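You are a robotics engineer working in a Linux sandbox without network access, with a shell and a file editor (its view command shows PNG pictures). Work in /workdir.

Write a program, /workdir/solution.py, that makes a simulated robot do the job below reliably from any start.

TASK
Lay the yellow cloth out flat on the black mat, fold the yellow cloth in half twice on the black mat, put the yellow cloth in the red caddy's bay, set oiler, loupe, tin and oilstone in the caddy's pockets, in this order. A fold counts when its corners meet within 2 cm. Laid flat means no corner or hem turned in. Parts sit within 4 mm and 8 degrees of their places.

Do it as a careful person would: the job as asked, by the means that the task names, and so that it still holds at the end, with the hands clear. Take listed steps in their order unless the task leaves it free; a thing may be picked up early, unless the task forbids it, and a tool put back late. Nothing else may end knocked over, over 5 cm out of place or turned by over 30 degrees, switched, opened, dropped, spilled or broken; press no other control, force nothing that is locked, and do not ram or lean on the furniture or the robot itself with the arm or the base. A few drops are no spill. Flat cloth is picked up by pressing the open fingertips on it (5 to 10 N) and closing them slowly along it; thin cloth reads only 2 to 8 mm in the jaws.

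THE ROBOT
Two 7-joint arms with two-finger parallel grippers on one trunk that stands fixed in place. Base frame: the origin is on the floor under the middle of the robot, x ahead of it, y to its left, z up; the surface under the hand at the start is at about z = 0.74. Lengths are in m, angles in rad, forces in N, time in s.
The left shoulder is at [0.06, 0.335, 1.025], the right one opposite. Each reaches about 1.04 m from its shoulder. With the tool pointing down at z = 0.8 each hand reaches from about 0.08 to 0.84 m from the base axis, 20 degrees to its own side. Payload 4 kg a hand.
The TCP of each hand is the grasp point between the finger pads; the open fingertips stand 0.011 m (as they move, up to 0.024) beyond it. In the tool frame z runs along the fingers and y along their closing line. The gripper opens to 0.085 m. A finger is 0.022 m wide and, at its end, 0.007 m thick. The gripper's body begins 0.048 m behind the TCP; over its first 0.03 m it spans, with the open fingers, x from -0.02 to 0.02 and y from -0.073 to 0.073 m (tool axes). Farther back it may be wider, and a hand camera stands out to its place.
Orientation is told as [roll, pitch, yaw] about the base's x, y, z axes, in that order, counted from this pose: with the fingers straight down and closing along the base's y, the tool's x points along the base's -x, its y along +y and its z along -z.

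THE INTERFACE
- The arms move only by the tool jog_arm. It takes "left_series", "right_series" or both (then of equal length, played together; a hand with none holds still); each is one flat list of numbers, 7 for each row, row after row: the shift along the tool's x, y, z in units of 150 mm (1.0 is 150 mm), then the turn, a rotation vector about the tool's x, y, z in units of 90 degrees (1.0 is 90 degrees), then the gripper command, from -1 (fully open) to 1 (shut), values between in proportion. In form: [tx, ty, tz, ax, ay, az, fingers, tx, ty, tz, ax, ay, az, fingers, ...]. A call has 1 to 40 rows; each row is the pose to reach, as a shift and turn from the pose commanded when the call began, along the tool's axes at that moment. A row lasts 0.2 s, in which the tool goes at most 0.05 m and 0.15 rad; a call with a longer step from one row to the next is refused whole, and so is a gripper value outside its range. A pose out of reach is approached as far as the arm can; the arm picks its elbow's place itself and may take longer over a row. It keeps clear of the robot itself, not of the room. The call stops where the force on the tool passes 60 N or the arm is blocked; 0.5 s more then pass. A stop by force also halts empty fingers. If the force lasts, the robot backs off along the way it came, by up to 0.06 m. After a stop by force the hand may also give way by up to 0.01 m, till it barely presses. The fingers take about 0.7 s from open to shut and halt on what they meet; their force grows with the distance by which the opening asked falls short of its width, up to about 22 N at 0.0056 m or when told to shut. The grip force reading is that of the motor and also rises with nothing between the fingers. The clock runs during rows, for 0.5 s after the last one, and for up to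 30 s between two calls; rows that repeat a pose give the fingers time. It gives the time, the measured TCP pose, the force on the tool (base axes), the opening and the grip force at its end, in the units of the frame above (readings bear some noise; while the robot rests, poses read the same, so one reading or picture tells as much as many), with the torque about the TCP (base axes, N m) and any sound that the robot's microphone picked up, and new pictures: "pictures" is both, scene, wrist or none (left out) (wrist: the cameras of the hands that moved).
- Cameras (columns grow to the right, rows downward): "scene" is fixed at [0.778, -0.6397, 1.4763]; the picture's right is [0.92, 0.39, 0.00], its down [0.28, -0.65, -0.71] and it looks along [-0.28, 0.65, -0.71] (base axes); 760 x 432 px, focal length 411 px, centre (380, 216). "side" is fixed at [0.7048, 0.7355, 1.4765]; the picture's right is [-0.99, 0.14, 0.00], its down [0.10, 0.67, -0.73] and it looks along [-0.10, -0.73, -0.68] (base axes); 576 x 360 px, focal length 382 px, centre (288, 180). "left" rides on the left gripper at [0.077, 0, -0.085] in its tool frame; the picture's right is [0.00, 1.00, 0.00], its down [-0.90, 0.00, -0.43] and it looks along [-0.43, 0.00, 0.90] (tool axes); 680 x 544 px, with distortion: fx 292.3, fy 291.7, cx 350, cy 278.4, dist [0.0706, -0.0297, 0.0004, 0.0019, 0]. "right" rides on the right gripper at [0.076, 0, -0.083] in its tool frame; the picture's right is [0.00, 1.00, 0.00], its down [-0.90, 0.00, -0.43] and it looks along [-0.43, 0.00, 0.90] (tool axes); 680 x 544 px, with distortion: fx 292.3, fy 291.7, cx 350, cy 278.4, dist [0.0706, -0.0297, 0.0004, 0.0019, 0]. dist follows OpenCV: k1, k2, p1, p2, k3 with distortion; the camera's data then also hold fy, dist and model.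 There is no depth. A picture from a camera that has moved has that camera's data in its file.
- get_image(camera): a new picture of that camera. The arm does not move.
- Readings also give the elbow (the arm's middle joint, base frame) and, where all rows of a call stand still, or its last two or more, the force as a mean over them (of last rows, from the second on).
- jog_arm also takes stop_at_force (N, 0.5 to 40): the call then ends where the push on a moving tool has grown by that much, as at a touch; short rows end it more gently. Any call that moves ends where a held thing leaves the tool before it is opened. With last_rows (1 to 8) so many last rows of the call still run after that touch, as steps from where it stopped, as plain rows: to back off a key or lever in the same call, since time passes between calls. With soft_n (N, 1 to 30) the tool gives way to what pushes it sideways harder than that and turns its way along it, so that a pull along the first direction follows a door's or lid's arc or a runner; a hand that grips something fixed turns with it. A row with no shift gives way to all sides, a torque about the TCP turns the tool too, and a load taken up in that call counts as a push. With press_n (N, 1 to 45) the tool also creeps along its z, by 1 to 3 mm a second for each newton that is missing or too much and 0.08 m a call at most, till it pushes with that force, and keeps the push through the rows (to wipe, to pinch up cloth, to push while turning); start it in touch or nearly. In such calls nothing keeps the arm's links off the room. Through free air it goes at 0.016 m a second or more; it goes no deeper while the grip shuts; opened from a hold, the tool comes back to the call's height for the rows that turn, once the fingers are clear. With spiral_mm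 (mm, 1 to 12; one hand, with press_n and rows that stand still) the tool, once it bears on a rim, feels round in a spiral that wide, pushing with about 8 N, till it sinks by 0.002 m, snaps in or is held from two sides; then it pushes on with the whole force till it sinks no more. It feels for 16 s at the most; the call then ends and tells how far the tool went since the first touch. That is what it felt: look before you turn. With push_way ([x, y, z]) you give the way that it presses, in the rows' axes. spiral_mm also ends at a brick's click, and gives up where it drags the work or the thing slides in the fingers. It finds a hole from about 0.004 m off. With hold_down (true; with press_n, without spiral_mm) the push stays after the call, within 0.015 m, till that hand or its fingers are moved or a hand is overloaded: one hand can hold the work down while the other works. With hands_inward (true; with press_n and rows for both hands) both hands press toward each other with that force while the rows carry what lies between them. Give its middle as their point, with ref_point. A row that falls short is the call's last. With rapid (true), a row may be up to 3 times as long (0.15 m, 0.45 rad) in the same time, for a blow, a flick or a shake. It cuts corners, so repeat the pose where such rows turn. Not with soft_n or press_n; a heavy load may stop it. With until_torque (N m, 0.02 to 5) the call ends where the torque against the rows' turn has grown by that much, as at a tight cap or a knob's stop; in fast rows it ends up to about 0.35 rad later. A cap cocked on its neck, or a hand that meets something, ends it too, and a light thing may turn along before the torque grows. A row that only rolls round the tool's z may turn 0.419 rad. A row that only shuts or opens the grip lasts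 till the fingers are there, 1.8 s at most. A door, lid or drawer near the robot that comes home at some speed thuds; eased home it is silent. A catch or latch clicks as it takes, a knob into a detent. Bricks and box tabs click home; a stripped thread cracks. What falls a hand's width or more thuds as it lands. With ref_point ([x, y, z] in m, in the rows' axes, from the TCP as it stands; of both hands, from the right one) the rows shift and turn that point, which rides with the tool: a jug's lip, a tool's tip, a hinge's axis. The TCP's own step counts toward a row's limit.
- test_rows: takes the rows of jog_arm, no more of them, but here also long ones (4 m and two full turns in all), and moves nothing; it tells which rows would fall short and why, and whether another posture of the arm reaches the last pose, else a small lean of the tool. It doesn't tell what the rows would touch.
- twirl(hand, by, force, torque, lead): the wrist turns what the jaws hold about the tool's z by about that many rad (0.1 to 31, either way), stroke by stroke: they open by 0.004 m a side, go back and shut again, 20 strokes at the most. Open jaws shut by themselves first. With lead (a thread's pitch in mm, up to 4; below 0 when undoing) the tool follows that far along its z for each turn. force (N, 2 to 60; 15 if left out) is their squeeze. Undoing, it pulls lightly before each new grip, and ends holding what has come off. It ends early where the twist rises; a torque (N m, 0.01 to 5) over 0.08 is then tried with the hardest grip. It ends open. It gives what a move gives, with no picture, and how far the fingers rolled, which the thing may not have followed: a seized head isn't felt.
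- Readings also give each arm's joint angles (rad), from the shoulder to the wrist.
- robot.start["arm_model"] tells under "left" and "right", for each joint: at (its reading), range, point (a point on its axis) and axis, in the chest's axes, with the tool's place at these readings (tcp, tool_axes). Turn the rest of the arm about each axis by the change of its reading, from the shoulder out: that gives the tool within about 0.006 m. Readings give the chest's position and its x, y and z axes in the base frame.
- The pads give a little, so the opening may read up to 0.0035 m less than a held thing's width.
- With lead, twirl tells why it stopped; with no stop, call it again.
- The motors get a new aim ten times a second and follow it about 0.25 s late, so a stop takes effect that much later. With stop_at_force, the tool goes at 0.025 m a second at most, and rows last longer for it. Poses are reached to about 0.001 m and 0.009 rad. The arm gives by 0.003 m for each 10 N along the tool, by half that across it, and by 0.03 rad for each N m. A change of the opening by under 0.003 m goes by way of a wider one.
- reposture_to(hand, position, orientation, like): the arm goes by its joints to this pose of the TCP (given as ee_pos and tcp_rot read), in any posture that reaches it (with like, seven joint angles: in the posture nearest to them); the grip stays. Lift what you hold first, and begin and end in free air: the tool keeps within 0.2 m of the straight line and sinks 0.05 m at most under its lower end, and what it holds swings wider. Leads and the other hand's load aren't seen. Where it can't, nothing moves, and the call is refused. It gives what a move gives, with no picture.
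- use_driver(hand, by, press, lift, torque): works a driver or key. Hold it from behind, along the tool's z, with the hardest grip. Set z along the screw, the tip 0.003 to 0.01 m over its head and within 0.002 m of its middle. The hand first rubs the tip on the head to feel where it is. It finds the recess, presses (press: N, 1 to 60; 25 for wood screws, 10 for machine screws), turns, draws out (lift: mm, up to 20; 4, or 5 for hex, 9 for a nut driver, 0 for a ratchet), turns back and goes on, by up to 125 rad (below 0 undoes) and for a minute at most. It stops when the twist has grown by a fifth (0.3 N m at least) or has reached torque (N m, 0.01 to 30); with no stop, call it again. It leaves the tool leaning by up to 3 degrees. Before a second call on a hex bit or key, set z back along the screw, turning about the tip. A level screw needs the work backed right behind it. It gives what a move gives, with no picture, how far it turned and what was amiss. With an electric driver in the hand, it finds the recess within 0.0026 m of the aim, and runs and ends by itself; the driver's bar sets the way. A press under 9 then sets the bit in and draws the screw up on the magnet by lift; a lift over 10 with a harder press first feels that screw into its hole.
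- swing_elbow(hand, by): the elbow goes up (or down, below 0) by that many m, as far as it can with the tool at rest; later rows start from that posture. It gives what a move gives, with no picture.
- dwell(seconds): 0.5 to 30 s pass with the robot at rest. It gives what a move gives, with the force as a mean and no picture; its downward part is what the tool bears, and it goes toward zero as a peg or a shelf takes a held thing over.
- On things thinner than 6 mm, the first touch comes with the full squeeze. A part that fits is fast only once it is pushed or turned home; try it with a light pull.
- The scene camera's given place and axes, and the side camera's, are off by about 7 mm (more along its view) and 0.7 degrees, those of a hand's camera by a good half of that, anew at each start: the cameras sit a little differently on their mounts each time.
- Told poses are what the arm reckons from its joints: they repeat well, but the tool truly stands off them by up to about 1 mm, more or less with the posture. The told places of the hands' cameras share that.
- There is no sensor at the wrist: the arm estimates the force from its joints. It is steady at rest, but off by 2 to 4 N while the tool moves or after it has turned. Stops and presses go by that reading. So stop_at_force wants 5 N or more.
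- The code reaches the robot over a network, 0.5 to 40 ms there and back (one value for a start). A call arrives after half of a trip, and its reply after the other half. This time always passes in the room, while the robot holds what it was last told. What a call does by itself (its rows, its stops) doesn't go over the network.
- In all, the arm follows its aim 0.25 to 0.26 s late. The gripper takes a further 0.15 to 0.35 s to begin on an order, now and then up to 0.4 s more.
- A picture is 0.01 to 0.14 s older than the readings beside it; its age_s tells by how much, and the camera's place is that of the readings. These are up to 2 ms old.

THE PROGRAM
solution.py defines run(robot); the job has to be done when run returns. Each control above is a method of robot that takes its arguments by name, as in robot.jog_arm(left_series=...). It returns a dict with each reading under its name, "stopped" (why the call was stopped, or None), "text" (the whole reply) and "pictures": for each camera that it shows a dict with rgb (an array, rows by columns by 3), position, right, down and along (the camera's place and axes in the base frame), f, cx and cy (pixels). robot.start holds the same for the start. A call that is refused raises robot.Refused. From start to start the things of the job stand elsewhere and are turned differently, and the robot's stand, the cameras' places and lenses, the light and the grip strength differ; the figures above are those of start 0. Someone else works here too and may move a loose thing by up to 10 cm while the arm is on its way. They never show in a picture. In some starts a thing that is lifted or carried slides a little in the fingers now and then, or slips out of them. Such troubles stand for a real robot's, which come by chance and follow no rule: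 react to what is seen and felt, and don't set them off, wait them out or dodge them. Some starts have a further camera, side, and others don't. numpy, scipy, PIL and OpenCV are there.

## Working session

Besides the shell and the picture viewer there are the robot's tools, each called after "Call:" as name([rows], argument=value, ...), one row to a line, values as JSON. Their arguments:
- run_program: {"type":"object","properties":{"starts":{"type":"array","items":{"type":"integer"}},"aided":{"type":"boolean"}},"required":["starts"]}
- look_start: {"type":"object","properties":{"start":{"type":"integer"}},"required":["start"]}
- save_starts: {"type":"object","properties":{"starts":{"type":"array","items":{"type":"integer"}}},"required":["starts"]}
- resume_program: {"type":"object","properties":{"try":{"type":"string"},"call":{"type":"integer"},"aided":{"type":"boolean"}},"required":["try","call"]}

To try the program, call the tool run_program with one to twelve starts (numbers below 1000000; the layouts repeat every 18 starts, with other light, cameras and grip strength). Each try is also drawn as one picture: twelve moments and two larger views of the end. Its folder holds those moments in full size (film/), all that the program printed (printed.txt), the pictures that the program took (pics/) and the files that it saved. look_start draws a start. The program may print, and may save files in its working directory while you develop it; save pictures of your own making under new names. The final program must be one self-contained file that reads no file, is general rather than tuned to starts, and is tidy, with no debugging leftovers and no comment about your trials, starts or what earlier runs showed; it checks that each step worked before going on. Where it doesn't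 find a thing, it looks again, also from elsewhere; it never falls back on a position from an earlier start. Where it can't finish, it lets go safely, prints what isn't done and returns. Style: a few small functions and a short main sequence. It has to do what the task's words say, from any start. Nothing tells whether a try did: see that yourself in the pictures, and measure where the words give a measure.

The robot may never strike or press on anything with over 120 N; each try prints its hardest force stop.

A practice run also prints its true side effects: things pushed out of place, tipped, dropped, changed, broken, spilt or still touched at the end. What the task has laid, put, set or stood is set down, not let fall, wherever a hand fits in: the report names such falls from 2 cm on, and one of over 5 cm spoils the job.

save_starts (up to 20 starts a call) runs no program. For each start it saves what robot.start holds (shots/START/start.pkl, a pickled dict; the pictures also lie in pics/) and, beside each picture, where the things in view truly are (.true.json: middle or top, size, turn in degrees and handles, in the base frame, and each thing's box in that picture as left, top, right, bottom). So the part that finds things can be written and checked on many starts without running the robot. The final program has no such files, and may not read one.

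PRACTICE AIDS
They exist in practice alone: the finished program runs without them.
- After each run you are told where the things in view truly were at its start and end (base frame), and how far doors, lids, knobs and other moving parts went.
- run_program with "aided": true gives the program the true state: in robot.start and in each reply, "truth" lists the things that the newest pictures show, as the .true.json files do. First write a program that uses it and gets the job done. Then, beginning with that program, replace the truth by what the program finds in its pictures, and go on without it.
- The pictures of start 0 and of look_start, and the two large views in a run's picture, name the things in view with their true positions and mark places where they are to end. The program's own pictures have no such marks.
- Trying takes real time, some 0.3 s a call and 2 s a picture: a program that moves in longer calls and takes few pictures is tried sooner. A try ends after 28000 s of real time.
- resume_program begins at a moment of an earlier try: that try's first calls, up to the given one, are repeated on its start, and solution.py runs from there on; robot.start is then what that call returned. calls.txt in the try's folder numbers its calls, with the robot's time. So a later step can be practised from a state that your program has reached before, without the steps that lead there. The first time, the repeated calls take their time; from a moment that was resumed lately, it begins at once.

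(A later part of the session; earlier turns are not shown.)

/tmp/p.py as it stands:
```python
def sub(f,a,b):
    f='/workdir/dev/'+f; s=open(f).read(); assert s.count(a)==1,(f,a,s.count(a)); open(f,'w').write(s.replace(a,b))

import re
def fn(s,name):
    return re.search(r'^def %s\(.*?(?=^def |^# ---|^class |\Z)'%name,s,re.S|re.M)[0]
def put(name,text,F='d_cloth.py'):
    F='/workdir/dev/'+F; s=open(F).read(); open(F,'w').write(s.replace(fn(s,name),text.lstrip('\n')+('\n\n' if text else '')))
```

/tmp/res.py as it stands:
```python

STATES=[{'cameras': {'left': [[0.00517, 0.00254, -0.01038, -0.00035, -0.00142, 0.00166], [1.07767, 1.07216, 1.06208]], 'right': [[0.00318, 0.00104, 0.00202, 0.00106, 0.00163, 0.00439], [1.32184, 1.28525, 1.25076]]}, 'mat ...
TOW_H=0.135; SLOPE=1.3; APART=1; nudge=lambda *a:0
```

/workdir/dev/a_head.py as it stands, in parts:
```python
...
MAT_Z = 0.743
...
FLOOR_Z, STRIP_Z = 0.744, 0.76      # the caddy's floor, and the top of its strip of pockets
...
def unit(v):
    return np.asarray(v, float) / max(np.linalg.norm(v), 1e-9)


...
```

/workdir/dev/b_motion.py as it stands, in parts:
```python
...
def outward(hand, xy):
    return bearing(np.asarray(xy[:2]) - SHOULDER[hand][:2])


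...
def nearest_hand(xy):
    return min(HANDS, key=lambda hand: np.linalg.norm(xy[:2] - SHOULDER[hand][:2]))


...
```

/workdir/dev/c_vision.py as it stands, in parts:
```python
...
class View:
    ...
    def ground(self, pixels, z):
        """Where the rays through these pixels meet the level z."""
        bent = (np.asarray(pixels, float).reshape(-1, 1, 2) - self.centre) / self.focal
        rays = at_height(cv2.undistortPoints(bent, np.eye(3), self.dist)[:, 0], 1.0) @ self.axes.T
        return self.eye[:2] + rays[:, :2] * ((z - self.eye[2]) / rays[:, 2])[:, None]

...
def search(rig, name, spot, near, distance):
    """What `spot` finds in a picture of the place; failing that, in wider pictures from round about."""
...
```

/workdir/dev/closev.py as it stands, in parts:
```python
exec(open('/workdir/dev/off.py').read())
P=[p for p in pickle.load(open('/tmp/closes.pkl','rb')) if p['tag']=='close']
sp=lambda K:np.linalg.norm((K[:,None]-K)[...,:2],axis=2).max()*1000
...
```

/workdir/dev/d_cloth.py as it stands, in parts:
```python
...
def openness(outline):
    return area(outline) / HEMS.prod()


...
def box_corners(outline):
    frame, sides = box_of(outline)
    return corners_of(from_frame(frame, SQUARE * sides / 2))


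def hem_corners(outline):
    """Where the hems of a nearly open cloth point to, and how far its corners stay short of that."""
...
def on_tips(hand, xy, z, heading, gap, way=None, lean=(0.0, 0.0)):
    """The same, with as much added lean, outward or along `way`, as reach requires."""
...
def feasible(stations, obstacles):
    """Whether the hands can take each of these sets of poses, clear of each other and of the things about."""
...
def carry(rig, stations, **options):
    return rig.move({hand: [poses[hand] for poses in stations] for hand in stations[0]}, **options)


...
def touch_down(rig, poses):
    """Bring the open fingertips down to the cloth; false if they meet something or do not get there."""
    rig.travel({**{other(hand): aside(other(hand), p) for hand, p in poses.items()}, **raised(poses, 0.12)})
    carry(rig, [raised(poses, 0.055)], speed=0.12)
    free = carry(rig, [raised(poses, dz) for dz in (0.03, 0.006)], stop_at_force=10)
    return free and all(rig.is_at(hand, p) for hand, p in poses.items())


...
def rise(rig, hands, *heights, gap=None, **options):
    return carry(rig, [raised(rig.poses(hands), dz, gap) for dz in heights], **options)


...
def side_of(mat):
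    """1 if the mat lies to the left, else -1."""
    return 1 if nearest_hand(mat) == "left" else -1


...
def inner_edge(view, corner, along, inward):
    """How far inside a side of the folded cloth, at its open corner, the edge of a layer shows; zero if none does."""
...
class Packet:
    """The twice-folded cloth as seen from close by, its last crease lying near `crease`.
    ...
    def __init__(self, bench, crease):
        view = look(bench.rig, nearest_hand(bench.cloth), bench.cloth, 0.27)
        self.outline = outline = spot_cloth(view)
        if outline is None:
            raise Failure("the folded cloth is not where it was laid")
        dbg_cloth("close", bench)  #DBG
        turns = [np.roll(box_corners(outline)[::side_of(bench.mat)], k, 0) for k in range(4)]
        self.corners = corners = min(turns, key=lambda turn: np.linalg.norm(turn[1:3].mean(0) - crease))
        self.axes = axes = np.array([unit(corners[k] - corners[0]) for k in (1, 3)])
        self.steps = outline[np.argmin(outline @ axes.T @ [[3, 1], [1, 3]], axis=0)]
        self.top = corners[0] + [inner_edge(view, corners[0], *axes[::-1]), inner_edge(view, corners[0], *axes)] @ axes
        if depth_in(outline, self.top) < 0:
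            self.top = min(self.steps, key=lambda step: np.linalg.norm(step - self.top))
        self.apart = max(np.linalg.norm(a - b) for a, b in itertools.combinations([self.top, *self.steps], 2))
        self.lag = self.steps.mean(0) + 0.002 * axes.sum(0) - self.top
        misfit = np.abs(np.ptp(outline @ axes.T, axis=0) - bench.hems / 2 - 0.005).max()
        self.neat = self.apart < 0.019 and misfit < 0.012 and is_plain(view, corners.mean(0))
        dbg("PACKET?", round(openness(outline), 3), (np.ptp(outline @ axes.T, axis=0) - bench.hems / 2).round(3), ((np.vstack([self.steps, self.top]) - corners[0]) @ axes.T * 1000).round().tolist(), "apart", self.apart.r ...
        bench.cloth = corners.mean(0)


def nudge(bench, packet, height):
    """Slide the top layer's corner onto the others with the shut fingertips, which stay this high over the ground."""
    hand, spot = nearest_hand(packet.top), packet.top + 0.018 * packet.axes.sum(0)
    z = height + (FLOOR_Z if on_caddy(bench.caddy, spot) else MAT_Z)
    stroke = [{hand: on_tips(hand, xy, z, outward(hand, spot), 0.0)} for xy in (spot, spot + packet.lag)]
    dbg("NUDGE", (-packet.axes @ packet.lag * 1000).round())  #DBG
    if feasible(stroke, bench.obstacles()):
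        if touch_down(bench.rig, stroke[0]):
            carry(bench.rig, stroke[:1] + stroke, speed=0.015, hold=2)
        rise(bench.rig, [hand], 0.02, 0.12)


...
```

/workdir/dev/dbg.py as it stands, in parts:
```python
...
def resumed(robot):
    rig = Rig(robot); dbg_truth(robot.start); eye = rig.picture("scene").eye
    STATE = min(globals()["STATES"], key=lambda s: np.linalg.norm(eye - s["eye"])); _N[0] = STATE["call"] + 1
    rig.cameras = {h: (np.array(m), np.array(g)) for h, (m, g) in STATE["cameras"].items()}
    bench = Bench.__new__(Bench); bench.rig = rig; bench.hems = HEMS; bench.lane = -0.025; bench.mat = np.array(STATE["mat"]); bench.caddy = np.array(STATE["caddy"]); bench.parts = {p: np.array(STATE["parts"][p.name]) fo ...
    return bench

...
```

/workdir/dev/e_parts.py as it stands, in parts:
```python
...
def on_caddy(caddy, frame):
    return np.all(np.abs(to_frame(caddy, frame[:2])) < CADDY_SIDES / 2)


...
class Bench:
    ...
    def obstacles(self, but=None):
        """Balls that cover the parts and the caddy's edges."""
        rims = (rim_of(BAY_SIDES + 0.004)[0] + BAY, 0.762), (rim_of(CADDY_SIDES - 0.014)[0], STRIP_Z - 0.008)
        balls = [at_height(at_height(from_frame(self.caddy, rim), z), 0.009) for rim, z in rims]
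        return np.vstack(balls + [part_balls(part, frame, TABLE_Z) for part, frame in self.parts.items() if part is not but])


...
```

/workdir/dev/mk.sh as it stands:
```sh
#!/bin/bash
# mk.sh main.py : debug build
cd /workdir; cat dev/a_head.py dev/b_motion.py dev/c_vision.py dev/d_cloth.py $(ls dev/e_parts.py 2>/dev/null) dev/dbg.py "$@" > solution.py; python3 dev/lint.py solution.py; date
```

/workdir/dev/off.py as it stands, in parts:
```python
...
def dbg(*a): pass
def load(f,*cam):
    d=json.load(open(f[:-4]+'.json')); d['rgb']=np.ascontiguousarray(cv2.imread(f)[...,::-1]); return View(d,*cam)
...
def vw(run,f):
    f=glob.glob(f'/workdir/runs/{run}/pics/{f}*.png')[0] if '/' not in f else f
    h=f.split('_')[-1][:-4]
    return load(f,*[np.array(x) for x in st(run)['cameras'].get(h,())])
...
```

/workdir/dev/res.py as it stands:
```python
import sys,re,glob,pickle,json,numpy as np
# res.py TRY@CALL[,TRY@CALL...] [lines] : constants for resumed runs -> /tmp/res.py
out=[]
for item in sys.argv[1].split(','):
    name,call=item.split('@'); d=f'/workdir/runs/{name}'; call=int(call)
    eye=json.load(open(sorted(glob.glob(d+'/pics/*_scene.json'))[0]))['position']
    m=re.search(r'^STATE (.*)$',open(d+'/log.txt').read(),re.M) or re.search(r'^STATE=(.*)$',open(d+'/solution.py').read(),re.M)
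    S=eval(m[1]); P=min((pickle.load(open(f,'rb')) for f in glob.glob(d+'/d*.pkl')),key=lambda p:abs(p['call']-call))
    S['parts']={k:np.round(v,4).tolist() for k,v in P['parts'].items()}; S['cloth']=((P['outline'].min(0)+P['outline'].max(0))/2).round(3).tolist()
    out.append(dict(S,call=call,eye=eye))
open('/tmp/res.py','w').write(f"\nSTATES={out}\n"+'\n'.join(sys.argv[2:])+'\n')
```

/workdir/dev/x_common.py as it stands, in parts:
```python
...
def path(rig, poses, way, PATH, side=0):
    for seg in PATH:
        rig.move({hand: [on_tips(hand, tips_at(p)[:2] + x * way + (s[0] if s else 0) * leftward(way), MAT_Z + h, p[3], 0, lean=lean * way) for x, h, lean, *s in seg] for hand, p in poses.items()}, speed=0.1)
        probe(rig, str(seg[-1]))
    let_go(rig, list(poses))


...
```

View /tmp/m.png

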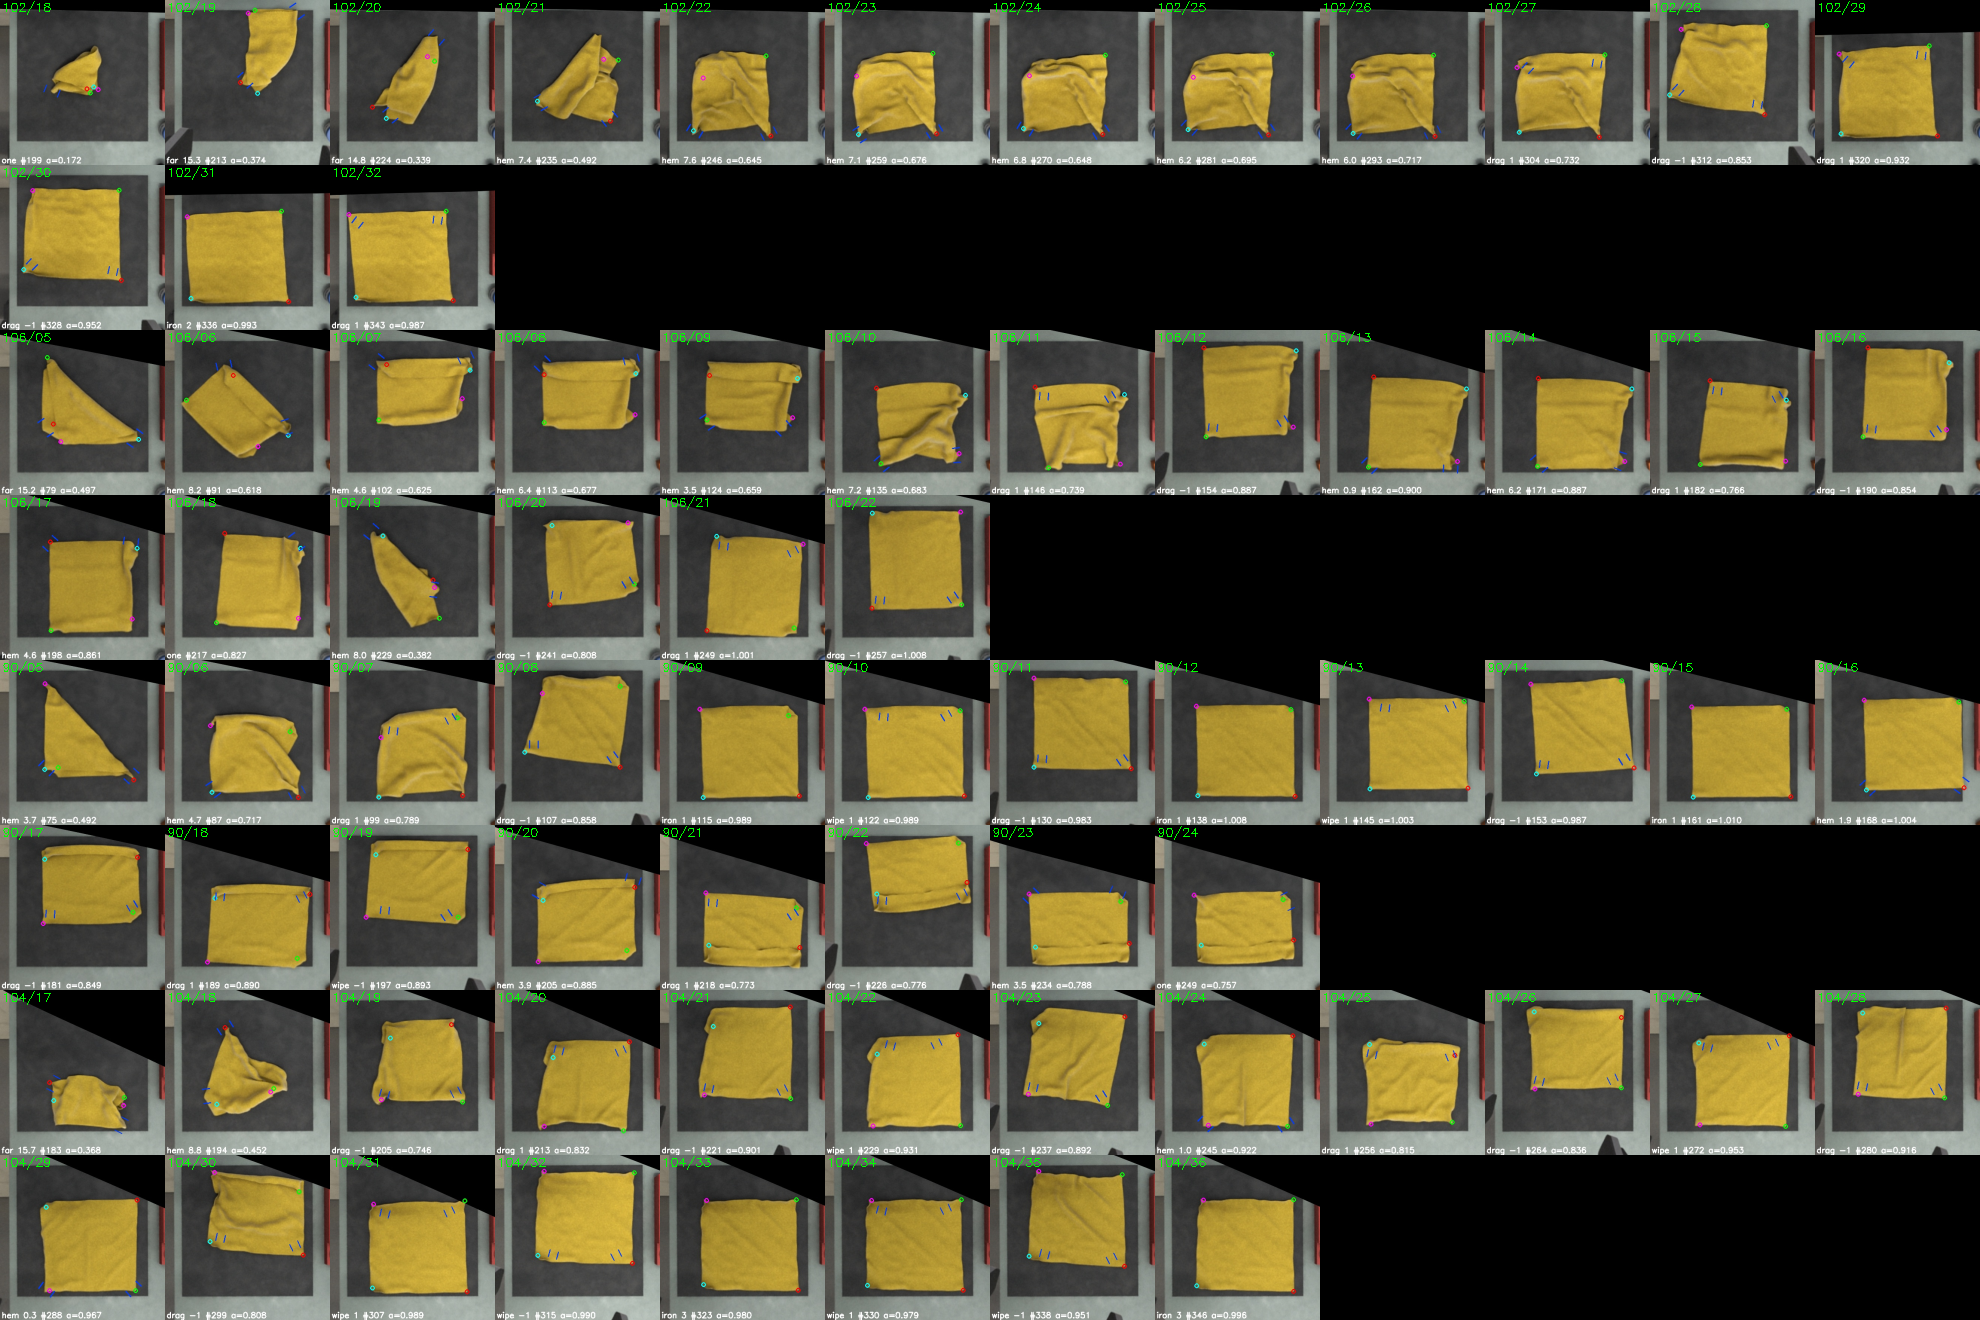

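```bash
cd /workdir; cat > /tmp/st.py <<'E'
exec(open('/workdir/dev/off.py').read())
import collections
rows=[]
for d in sorted(glob.glob('/workdir/runs/1[012]*_start*')):
    if int(os.path.basename(d)[:3])<104: continue
    P=[dict(pickle.load(open(f,'rb')),f=f) for f in glob.glob(d+'/d*.pkl')]; P.sort(key=lambda p:(p['call'],p['f']))
    for a,b in zip(P,P[1:]): rows.append((a,b))
pickle.dump(rows,open('/tmp/trans.pkl','wb'))
T=collections.defaultdict(list)
for a,b in rows:
    t=a['tag'].split()[0]; o=openness(a['outline']); o2=openness(b['outline'])
    if t in('fold1','strip','close','stow','end'): continue
    k=np.searchsorted([0.33,0.42,0.52,0.6,0.72,0.88,0.95],o)
    T[t,k].append((o2,b['tag']=='fold1',b['call']-a['call']))
for k in sorted(T):
    v=np.array(T[k]); print(k[0],['<33','33-42','42-52','52-60','60-72','72-88','88-95','>95'][k[1]],len(v),'next',np.histogram(v[:,0],[0,0.33,0.42,0.52,0.6,0.72,0.88,0.95,2])[0],'fold',int(v[:,1].sum()),'calls',v[:,2].mean().round(1))
for a,b in rows:
    if a['tag'].startswith('iron'):
        k=int(a['tag'][-1]); c,l=hem_corners(a['outline']); K=np.array(a['truth']['own_corners']); q=K[np.linalg.norm(K[:,:2]-c[k],axis=1).argmin()]
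        print(a['f'].split('/')[-2][:3]+'_'+a['f'].split('start')[1][:-4],k,'lack',round(l[k]*1000),'->',round(hem_corners(b['outline'])[1][k]*1000),'true',round(np.linalg.norm(q[:2]-c[k])*1000),'z',round(q[2]*1000-743),b['tag'],b['call']-a['call'],end=' | ')
E
python3 /tmp/st.py
```

```text
drag 72-88 164 next [ 0  0  0  0  0 62 51 51] fold 3 calls 9.0
drag 88-95 66 next [ 0  0  0  0  0  1 18 47] fold 11 calls 8.5
drag >95 111 next [  0   0   0   0   0   0  11 100] fold 44 calls 8.7
far <33 61 next [25 16  7  4  9  0  0  0] fold 0 calls 12.0
far 33-42 80 next [ 9 33 28  8  2  0  0  0] fold 0 calls 11.6
far 42-52 46 next [ 2 10 26  5  3  0  0  0] fold 0 calls 11.7
far 52-60 3 next [0 1 1 1 0 0 0 0] fold 0 calls 10.7
far 60-72 2 next [0 2 0 0 0 0 0 0] fold 0 calls 15.0
hem <33 15 next [4 4 3 0 2 1 0 1] fold 0 calls 12.1
hem 33-42 46 next [ 5 11  6  0 10 12  1  1] fold 0 calls 12.2
hem 42-52 66 next [ 0  2 14  4 14 29  2  1] fold 0 calls 11.7
hem 52-60 25 next [ 0  0  0  5  9 10  1  0] fold 0 calls 11.8
hem 60-72 73 next [ 0  1  1  2 28 36  5  0] fold 0 calls 11.8
hem 72-88 14 next [0 0 0 0 2 9 3 0] fold 0 calls 13.4
hem 88-95 20 next [ 0  0  0  0  0 14  6  0] fold 0 calls 12.4
hem >95 21 next [ 1  0  0  0  0 12  2  6] fold 0 calls 12.0
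iron >95 64 next [ 0  0  0  0  1  0  0 63] fold 13 calls 6.8
one <33 122 next [54 49 19  0  0  0  0  0] fold 0 calls 13.6
one 33-42 13 next [2 6 5 0 0 0 0 0] fold 0 calls 12.4
one 42-52 5 next [0 3 2 0 0 0 0 0] fold 0 calls 13.8
one 52-60 2 next [1 0 0 1 0 0 0 0] fold 0 calls 13.5
one 60-72 3 next [0 0 3 0 0 0 0 0] fold 0 calls 12.0
one 72-88 6 next [1 3 1 0 1 0 0 0] fold 0 calls 12.2
one 88-95 3 next [0 1 2 0 0 0 0 0] fold 0 calls 12.0
one >95 1 next [0 1 0 0 0 0 0 0] fold 0 calls 12.0
untuck 88-95 1 next [0 0 0 0 0 0 1 0] fold 0 calls 2.0
untuck >95 1 next [0 0 0 0 0 0 1 0] fold 0 calls 13.0
wipe 88-95 27 next [ 0  0  0  0  0  0 11 16] fold 0 calls 8.5
wipe >95 36 next [ 0  0  0  0  0  4  6 26] fold 2 calls 8.2
108_38/d15 1 lack 9 -> 9 true 7 z 1 wipe 1 7 | 108_40/d06 1 lack 6 -> 6 true 6 z 1 drag 1 7 | 108_40/d09 1 lack 6 -> 5 true 4 z 1 fold1 7 | 108_41/d10 1 lack 5 -> 5 true 3 z 1 wipe 1 7 | 108_41/d13 1 lack 8 -> 8 true 6 z 1 hem 3.7 7 | 108_41/d29 1 lack 11 -> 9 true 19 z 13 fold1 7 | 108_42/d06 1 lack 5 -> 5 true 8 z 12 drag 1 7 | 108_42/d09 1 lack 6 -> 5 true 6 z 11 hem 0.6 7 | 108_47/d18 1 lack 0 -> 1 true 4 z 7 drag 1 7 | 108_48/d08 1 lack 2 -> 4 true 4 z 2 drag 1 7 | 108_49/d11 1 lack 2 -> 2 true 5 z 5 fold1 7 | 108_49/d23 1 lack 13 -> 9 true 13 z 4 wipe 1 7 | 108_50/d07 1 lack 7 -> 7 true 8 z 2 drag 1 7 | 108_51/d25 1 lack 4 -> 5 true 5 z 8 drag 1 2 | 108_51/d28 1 lack 4 -> 4 true 4 z 7 hem 0.5 2 | 108_52/d07 1 lack 5 -> 4 true 4 z 1 fold1 7 | 114_54/d06 2 lack 5 -> 1 true 24 z 2 drag 1 7 | 114_54/d26 2 lack 6 -> 4 true 5 z 1 drag 1 7 | 114_55/d10 0 lack 17 -> 6 true 28 z 26 drag 1 7 | 114_55/d28 0 lack 9 -> 4 true 5 z 1 drag 1 7 | 114_56/d17 1 lack 13 -> 5 true 16 z 9 fold1 7 | 114_56/d27 3 lack 13 -> 7 true 24 z 11 drag 1 7 | 114_59/d28 3 lack 7 -> 6 true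 16 z 8 fold1 7 | 114_62/d10 2 lack 9 -> 7 true 7 z 1 drag 1 7 | 114_67/d23 1 lack 9 -> 5 true 18 z 13 drag -1 9 | 114_69/d07 0 lack 8 -> 4 true 10 z 1 drag 1 7 | 114_69/d10 1 lack 6 -> 5 true 6 z 3 drag 1 7 | 119_72/d08 3 lack 6 -> 6 true 7 z 1 drag 1 7 | 119_72/d22 0 lack 13 -> 3 true 16 z 13 fold1 7 | 119_72/d36 3 lack 6 -> 5 true 3 z 1 drag 1 7 | 119_72/d39 3 lack 5 -> 7 true 4 z 1 hem 0.4 7 | 119_75/d33 0 lack 11 -> 8 true 20 z 17 wipe 1 7 | 119_80/d32 3 lack 18 -> 6 true 31 z 19 fold1 7 | 119_82/d13 3 lack 6 -> 5 true 3 z 1 drag 1 7 | 119_82/d16 0 lack 7 -> 3 true 15 z 21 hem 0.9 7 | 119_84/d08 3 lack 10 -> 12 true 23 z 1 drag 1 7 | 119_84/d29 1 lack 13 -> 7 true 25 z 1 drag 1 7 | 119_84/d32 1 lack 6 -> 6 true 4 z 1 hem 1.1 7 | 119_84/d41 3 lack 10 -> 9 true 9 z 1 drag 1 2 | 119_84/d44 0 lack 16 -> 9 true 22 z 18 one 7 | 119_85/d23 0 lack 13 -> 12 true 23 z 1 drag 1 7 | 119_85/d26 0 lack 13 -> 9 true 23 z 1 hem 2.4 7 | 119_85/d31 0 lack 14 -> 6 true 25 z 23 fold1 7 | 119_85/d39 1 lack 13 -> 10 true 26 z 19 fold1 7 | 121_102/d31 2 lack 9 -> 5 true 16 z 19 drag 1 7 | 121_102/d34 3 lack 8 -> 8 true 18 z 11 hem 1.0 2 | 121_104/d33 3 lack 14 -> 8 true 27 z 23 wipe 1 7 | 121_104/d36 3 lack 10 -> 9 true 21 z 22 hem 0.1 7 | 121_105/d09 2 lack 22 -> 7 true 31 z 21 fold1 7 | 121_105/d20 1 lack 17 -> 18 true 26 z 1 wipe 1 7 | 121_105/d23 1 lack 17 -> 19 true 24 z 1 hem 1.7 7 | 121_105/d28 0 lack 20 -> 9 true 28 z 15 fold1 7 | 121_90/d09 1 lack 22 -> 14 true 43 z 9 wipe 1 7 | 121_90/d12 1 lack 14 -> 13 true 24 z 23 wipe 1 7 | 121_90/d15 1 lack 14 -> 16 true 22 z 23 hem 1.9 7 | 121_90/d33 0 lack 12 -> 4 true 20 z 15 hem 11.0 9 | 121_93/d20 1 lack 21 -> 18 true 40 z 1 wipe 1 7 | 121_93/d23 1 lack 21 -> 22 true 40 z 1 wipe 1 7 | 121_93/d26 1 lack 22 -> 23 true 42 z 1 hem 0.3 7 |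 121_95/d10 2 lack 15 -> 10 true 12 z 1 wipe 1 7 | 121_98/d18 1 lack 13 -> 10 true 11 z 1 wipe 1 7 | 121_98/d21 3 lack 10 -> 3 true 22 z 22 fold1 7 | 121_99/d09 1 lack 24 -> 15 true 56 z 1 wipe 1 7 | 121_99/d12 1 lack 24 -> 14 true 56 z 1 hem 3.9 7 | 
```

```bash
cd /workdir; cat > /tmp/ev.py <<'E'
exec(open('/workdir/dev/closev.py').read())
AL=pickle.load(open('/tmp/closes.pkl','rb')); S={(p['run'],p['att']):p for p in AL if p['tag']=='strip'}
g=lambda v:'%3d,%3d'%tuple(np.round(np.array(v[:2])*1000))
seen=set()
for p in P:
    key=(p['run'],p['att'])
    if key in seen or key not in S: continue
    seen.add(key); q=S[key]; s=side_of(p['mat']); o=q['outline']
    c=box_corners(o)[[2,3,0,1] if s>0 else [1,0,3,2]]; ax=np.array([unit(c[j]-c[0]) for j in (1,3)])
    steps=o[np.argmin(o@ax.T@[[3,1],[1,3]],axis=0)]; v=vw(q['run'],q['file'])
    top=np.array([inner_edge(v,c[0],*ax[::-1]),inner_edge(v,c[0],*ax)])
    L=lambda x:g((x[:2]-c[0])@ax.T)
    print(f"{p['run'].replace('_start','s'):8s}#{p['att']:3d} bot {L(q['K'][2])} 3rd {L(q['K'][3])} | steps {L(steps[0])} {L(steps[1])} edge {g(top)} | moved {g(p['K'][2]-q['K'][2])} {g(p['K'][3]-q['K'][3])} | top {L(p['K'][0])} 2nd {L(p['K'][1])} sp {sp(p['K']):.0f}")
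E
python3 /tmp/ev.py
```

```text
114s54  #146 bot   8,  8 3rd   5,  1 | steps   3,  4   7,  0 edge   7,  1 | moved  -4,  0  -4, -1 | top   8, -4 2nd   4,  1 sp 12
114s54  #314 bot   2,  7 3rd   9,  1 | steps   1,  7   8,  1 edge  10,  2 | moved  -5,  3  -5,  2 | top  59, 44 2nd  16,  3 sp 66
114s55  #142 bot   2,  6 3rd   4,  6 | steps   1,  8   3,  5 edge   4,  7 | moved  -1,  0  -1,  3 | top  11,  8 2nd  -4, 12 sp 16
114s59  #142 bot   8,  7 3rd   4,  4 | steps   1,  6   5,  3 edge   4,  7 | moved  -5,  4  -5,  4 | top   4,  6 2nd   4, 10 sp 11
114s59  #303 bot   8,  9 3rd   5,  2 | steps   4,  4   5,  2 edge   7,  7 | moved  -7,  1  -6, -4 | top  14, 10 2nd  -6, 21 sp 25
114s60  #103 bot  11,  4 3rd   2, 17 | steps   1, 19  15,  3 edge   4, 20 | moved  -4, -2  -3, -2 | top   5,  8 2nd   5, 14 sp 16
114s60  #320 bot   3, 11 3rd   7,  6 | steps   5, 12  14,  3 edge   8,  6 | moved  -5,  3  -3,  4 | top   2,  8 2nd  -6, 10 sp 17
114s62  #152 bot   1, 21 3rd  12,  3 | steps   0, 24  15,  3 edge  13,  7 | moved  -4,  3  -5,  4 | top  13, -1 2nd   0,  6 sp 22
114s64  #235 bot   9, 11 3rd   7,  6 | steps   2,  7   8,  2 edge   4,  4 | moved  -2,  2   0,  4 | top  -2,  4 2nd  -4,  7 sp 15
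114s66  #124 bot   8,  7 3rd  16,  2 | steps   6, 11  18,  1 edge  10,  3 | moved  -6,  0  -4, -2 | top  11, -2 2nd  -7,  9 sp 28
114s67  # 68 bot   3,  7 3rd   5,  3 | steps   4,  6  10,  1 edge   7,  3 | moved  -4,  2  -3,  0 | top  12, -3 2nd   2,  5 sp 13
114s67  #278 bot   6, 12 3rd   5,  3 | steps   1,  4   4,  1 edge   1,  3 | moved   1,  3  -1,  3 | top  -1,  4 2nd  -2,  7 sp 11
114s69  #149 bot   2,  7 3rd   6,  2 | steps   4,  9  10,  2 edge   6,  4 | moved  -8,  3  -8,  3 | top   8, -4 2nd   1, -1 sp 13
114s71  # 85 bot   6,  9 3rd   9,  3 | steps   2,  6   6,  2 edge   5,  5 | moved  -3,  4  -1,  6 | top   5, -2 2nd  -4,  5 sp 16
114s71  #276 bot  21, 15 3rd   8,  4 | steps   2,  7   5,  5 edge   7,  7 | moved   3,  6  -2, -1 | top   4, 19 2nd   7,  6 sp 18
119s72  #130 bot   7, 12 3rd   9,  5 | steps   5,  8   9,  4 edge   8,  7 | moved  -7,  5  -7,  4 | top  -8, 12 2nd -10, 12 sp 28
119s72  #250 bot   8,  4 3rd  14,  1 | steps   5,  8  11,  1 edge  12,  1 | moved  -2, -2  -3,  1 | top 121,118 2nd -16, 19 sp 169
119s73  # 92 bot   4,  6 3rd  12,  4 | steps   3,  7  13,  1 edge   6,  1 | moved  -1,  0  -1,  0 | top 114,118 2nd   7,  3 sp 157
119s74  # 80 bot   5,  8 3rd   5,  2 | steps   1,  7   6,  1 edge   1,  1 | moved  -3,  2  -5,  2 | top   8, -5 2nd   7, -1 sp 11
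119s75  #107 bot   4, 10 3rd   5,  2 | steps   4,  5   7,  1 edge   7,  2 | moved  -4,  3  -4,  3 | top  10,  5 2nd  -3,  8 sp 15
119s76  # 68 bot   6,  5 3rd   5,  1 | steps   2,  4   5,  2 edge   6,  4 | moved  -5,  1  -3, -2 | top   6,  2 2nd   5,  4 sp 6
119s78  #144 bot   2,  3 3rd  10,  3 | steps   1,  4   4,  2 edge  11,  0 | moved  -6,  2  -5,  2 | top  12,  3 2nd  -7, 14 sp 25
119s78  #238 bot   6,  5 3rd  13,  4 | steps   5,  8  11,  3 edge  12,  4 | moved  -2,  2   1,  4 | top  -3, -3 2nd  -7,  5 sp 20
119s80  #374 bot   0,  9 3rd   4,  1 | steps   1,  4   2,  2 edge   1,  5 | moved  -4,  4  -2,  1 | top  18, -6 2nd   4,  7 sp 19
119s84  #120 bot   1, 17 3rd   9,  1 | steps   2, 20  13,  1 edge   8,  0 | moved  -4,  3  -2,  8 | top  21, 23 2nd  -9, 25 sp 30
119s85  #430 bot   1,  8 3rd   4,  2 | steps   3,  4   6,  1 edge   3,  4 | moved  -2,  1  -2,  1 | top  10, -2 2nd   3,  7 sp 12
119s87  #243 bot   6,  9 3rd   5,  3 | steps   2,  3   4,  1 edge   5,  0 | moved  -3,  3  -4,  3 | top   3, -2 2nd  10, 16 sp 20
119s89  #146 bot   2,  4 3rd   6,  3 | steps   2,  4   5,  1 edge   4,  4 | moved  -4,  1  -3,  0 | top  10, -6 2nd  -2, 10 sp 20
121s101 # 93 bot   2,  4 3rd  13,  2 | steps   2,  7   4,  4 edge  12,  5 | moved  -6,  2  -4,  2 | top  10, -4 2nd  -3,  8 sp 21
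121s102 #115 bot   2,  7 3rd  23,  4 | steps   0, 14   5,  7 edge   1,  5 | moved   0,  0   0, -1 | top 150,133 2nd -13, 18 sp 200
121s104 #114 bot   2,  6 3rd  11,  3 | steps   4,  8  14,  2 edge   7,  2 | moved  -5,  2  -4,  3 | top  12, -3 2nd  -3, 11 sp 22
121s105 #115 bot   0, 11 3rd  11, 12 | steps   0, 11   4,  7 edge  10,  5 | moved  -4,  1   4,  8 | top  16, -1 2nd   0,  8 sp 17
121s106 #265 bot   3,  5 3rd  16, 12 | steps   5,  7   8,  5 edge   8,  4 | moved  -6,  4  -3,  4 | top   9,  2 2nd  -5, 12 sp 25
121s107 # 79 bot   5, 11 3rd   7,  4 | steps   4,  6   8,  2 edge   6,  0 | moved  -4,  0  -3,  0 | top   4,  0 2nd   0,  4 sp 12
121s107 #165 bot   5,  9 3rd   5,  6 | steps   4,  8   7,  4 edge   4,  5 | moved  -2,  2  -3,  4 | top  -8, 12 2nd  -8, 10 sp 19
121s93  # 80 bot   1, 10 3rd   5,  2 | steps   3,  5   7,  1 edge   4,  5 | moved  -2,  1  -1,  2 | top  14, -7 2nd  -1,  0 sp 19
121s95  #146 bot   0,  8 3rd  17,  5 | steps   1, 11   6,  5 edge   2,  8 | moved  -5,  4   3,  4 | top  14,  2 2nd  -1,  9 sp 17
121s95  #304 bot   4, 16 3rd   4,  4 | steps   1,  5   4,  2 edge   3,  5 | moved  -4,  7  -6,  4 | top  25, -3 2nd   8,  8 sp 21
121s97  #153 bot   2,  6 3rd   8,  0 | steps   1,  9   9,  0 edge   3,  1 | moved  -1, -1   0, -2 | top  15, -7 2nd   4, -1 sp 18
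121s98  #239 bot   6,  6 3rd   4,  0 | steps   4,  4   9,  0 edge   7,  0 | moved   0,  0   0,  0 | top  21, -9 2nd  14, -2 sp 21
121s99  #181 bot   4,  2 3rd   7,  1 | steps   4,  7   9,  1 edge   9,  0 | moved  -6, -2  -4, -1 | top  17, -5 2nd   3,  4 sp 17
121s99  #319 bot   5, 15 3rd   4,  5 | steps   2, 12   9,  3 edge   1,  6 | moved  -1,  8  -1,  5 | top  23, -2 2nd   6,  6 sp 19
```

```bash
cd /workdir; python3 - <<'E'
exec(open('/tmp/p.py').read())
sub('d_cloth.py',"self.top = min(self.steps, key=lambda step: np.linalg.norm(step - self.top))","self.top = outline[np.linalg.norm(outline - self.top, axis=1).argmin()]")
put('nudge','''
def nudge(bench, spot, shift, height):
    """Slide the uppermost cloth at this spot with the shut fingertips, which stay this high over the ground."""
    hand, z = nearest_hand(spot), height + (FLOOR_Z if on_caddy(bench.caddy, spot) else MAT_Z)
    stroke = [{hand: on_tips(hand, xy, z, outward(hand, spot), 0.0)} for xy in (spot, spot + shift)]
    dbg("NUDGE", (shift * 1000).round(), height, feasible(stroke, bench.obstacles()))  #DBG
    if feasible(stroke, bench.obstacles()):
        if touch_down(bench.rig, stroke[0]):
            carry(bench.rig, stroke[:1] + stroke, speed=0.015, hold=2)
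        rise(bench.rig, [hand], 0.02, 0.12)
''')
sub('d_cloth.py',"nudge(bench, packet, height)","nudge(bench, packet.top + 0.018 * packet.axes.sum(0), packet.lag, height)")
exec(open('/workdir/dev/off.py').read())
for p in pickle.load(open('/tmp/closes.pkl','rb')):
    if p['tag']=='strip' and p['run'] in('121_start104','121_start101'): print(p['run'],box_corners(p['outline'])[2])
E
cat > dev/e46.py <<'E'

@guarded
def run(robot):
    bench = resumed(robot); rig = bench.rig
    crease = bench.cloth - [0.08, 0]
    p = Packet(bench, crease)
    for kind, off, shift, h in MOVES:
        base = p.steps[0] if kind == "s" else p.top
        nudge(bench, base + np.array(off) / 1000 @ p.axes, np.array(shift) / 1000, h / 1000)
        p = Packet(bench, crease)
E
cat > dev/cl.py <<'E'
import sys,re,glob,numpy as np
# cl.py RUN.. : corners (by height order at first) relative to the first bottom corner
for r in sys.argv[1:]:
  for d in glob.glob(f'/workdir/runs/{r}_start*'):
    o=None
    for l in open(d+'/log.txt'):
        if l.startswith('CLOTH close') and '[[]]' not in l:
            K=np.array(eval(re.search(r'\[\[.*?\]\]',l)[0]))*1000
            if o is None: o=np.argsort(-K[:,2]); b=K[o[3]]
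            K=K[o]-b; print('\n',*['%3d,%3d,%2d |'%tuple(np.round(k)) for k in K],'sp',round(np.linalg.norm((K[:,None]-K)[...,:2],axis=2).max()),end=' ')
        elif l.startswith(('NUDGE','PACKET','EXC','Fail')): print(l.strip()[:110],end=' ')
    print()
E
python3 dev/res.py 121_start104@135 'MOVES=[("s",(-4,12),(-8,8),0),("t",(18,18),(6,-6),3),("s",(-4,12),(-5,5),0),("t",(18,18),(6,-6),2.4)]'; dev/mk.sh /tmp/res.py dev/e46.py
```

```text
121_start101 [0.83660897 0.2197874 ]
121_start104 [0.81853418 0.21242663]
unused: ['put_cloth_away', 'set_part', 'dbg_snap', 'STATES']
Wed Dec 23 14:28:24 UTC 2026
```

Call:
resume_program(try="121_start104", call=135, aided=true)

```text
start 104: the program ran to its end; ended at 401 s after 31 calls; force stops 0; side effects: none; picture: runs/122_start104/film.png
truly, at the start (base frame, m): yellow cloth middle [0.397, -0.173, 0.759], its own corners [[0.308, -0.206, 0.741], [0.352, -0.119, 0.744], [0.445, -0.121, 0.744], [0.361, -0.208, 0.742]], 23% lying open; black mat top [0.72, 0.095, 0.743], turned -90.0 degrees; red caddy's bay top [0.782, -0.26, 0.744], turned -90.0 degrees; black loupe middle [0.442, -0.276, 0.76], turned 171.0 degrees; small oiler middle [0.568, -0.306, 0.799], turned 81.0 degrees; marking blue tin middle [0.44, -0.363, 0.756], turned -64.0 degrees; orange oilstone middle [0.524, -0.23, 0.752], turned -129.0 degrees; blue lead middle [0.612, -0.525, 0.746]; red caddy middle [0.75, -0.26, 0.755], turned -90.0 degrees; blue plug middle [0.732, -0.483, 0.751], turned -90.0 degrees; blue plug middle [0.732, -0.567, 0.751], turned -90.0 degrees
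truly, at the end (base frame, m): yellow cloth middle [0.751, 0.142, 0.748], its own corners [[0.817, 0.204, 0.744], [0.816, 0.213, 0.752], [0.83, 0.197, 0.751], [0.81, 0.208, 0.745]], 27% lying open; black mat top [0.72, 0.095, 0.743], turned -90.0 degrees; red caddy's bay top [0.782, -0.26, 0.744], turned -90.0 degrees; black loupe middle [0.442, -0.276, 0.76], turned 171.0 degrees; small oiler middle [0.568, -0.306, 0.799], turned 81.0 degrees; marking blue tin middle [0.44, -0.363, 0.756], turned -64.0 degrees; orange oilstone middle [0.524, -0.23, 0.752], turned -129.0 degrees; red caddy middle [0.75, -0.26, 0.755], turned -90.0 degrees; blue lead middle [0.612, -0.525, 0.746]
truly, parts that move: door lever turns from 0 (shut) to 40 (open) degrees: -0 at the start, -0 to -0 on the way, -0 at the end
```

```bash
cd /workdir; python3 dev/cl.py 122
```

```text
  -4,  7,12 |  10, -8, 8 |  -8,  4, 1 |   0,  0, 0 | sp 22 PACKET? 0.272 [0.01  0.013] [[0.0, 23.0], [16.0, 4.0], [15.0, 9.0]] apart 0.025 NUDGE [-8.  8.] 0.0 True 
  -8, 12,13 |   8, -3, 9 | -12,  7, 1 |  -4,  4, 0 | sp 22 PACKET? 0.273 [0.01  0.013] [[0.0, 20.0], [17.0, 3.0], [15.0, 5.0]] apart 0.024 NUDGE [ 6. -6.] 0.003 True 
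   0,  7, 9 |  14, -9, 7 |  -6,  2, 1 |   2, -2, 0 | sp 23 PACKET? 0.273 [0.012 0.013] [[0.0, 22.0], [17.0, 4.0], [16.0, 7.0]] apart 0.025 NUDGE [-5.  5.] 0.0 True 
  -2,  9, 9 |  13, -6, 7 |  -8,  4, 1 |   0,  1, 0 | sp 23 PACKET? 0.274 [0.012 0.013] [[0.0, 18.0], [17.0, 0.0], [17.0, 0.0]] apart 0.024 NUDGE [ 6. -6.] 0.0024 True 
   5,  4, 8 |  19,-12, 7 |  -1, -1, 1 |   6, -5, 0 | sp 23 PACKET? 0.274 [0.013 0.013] [[0.0, 21.0], [17.0, 4.0], [16.0, 5.0]] apart 0.024 
```

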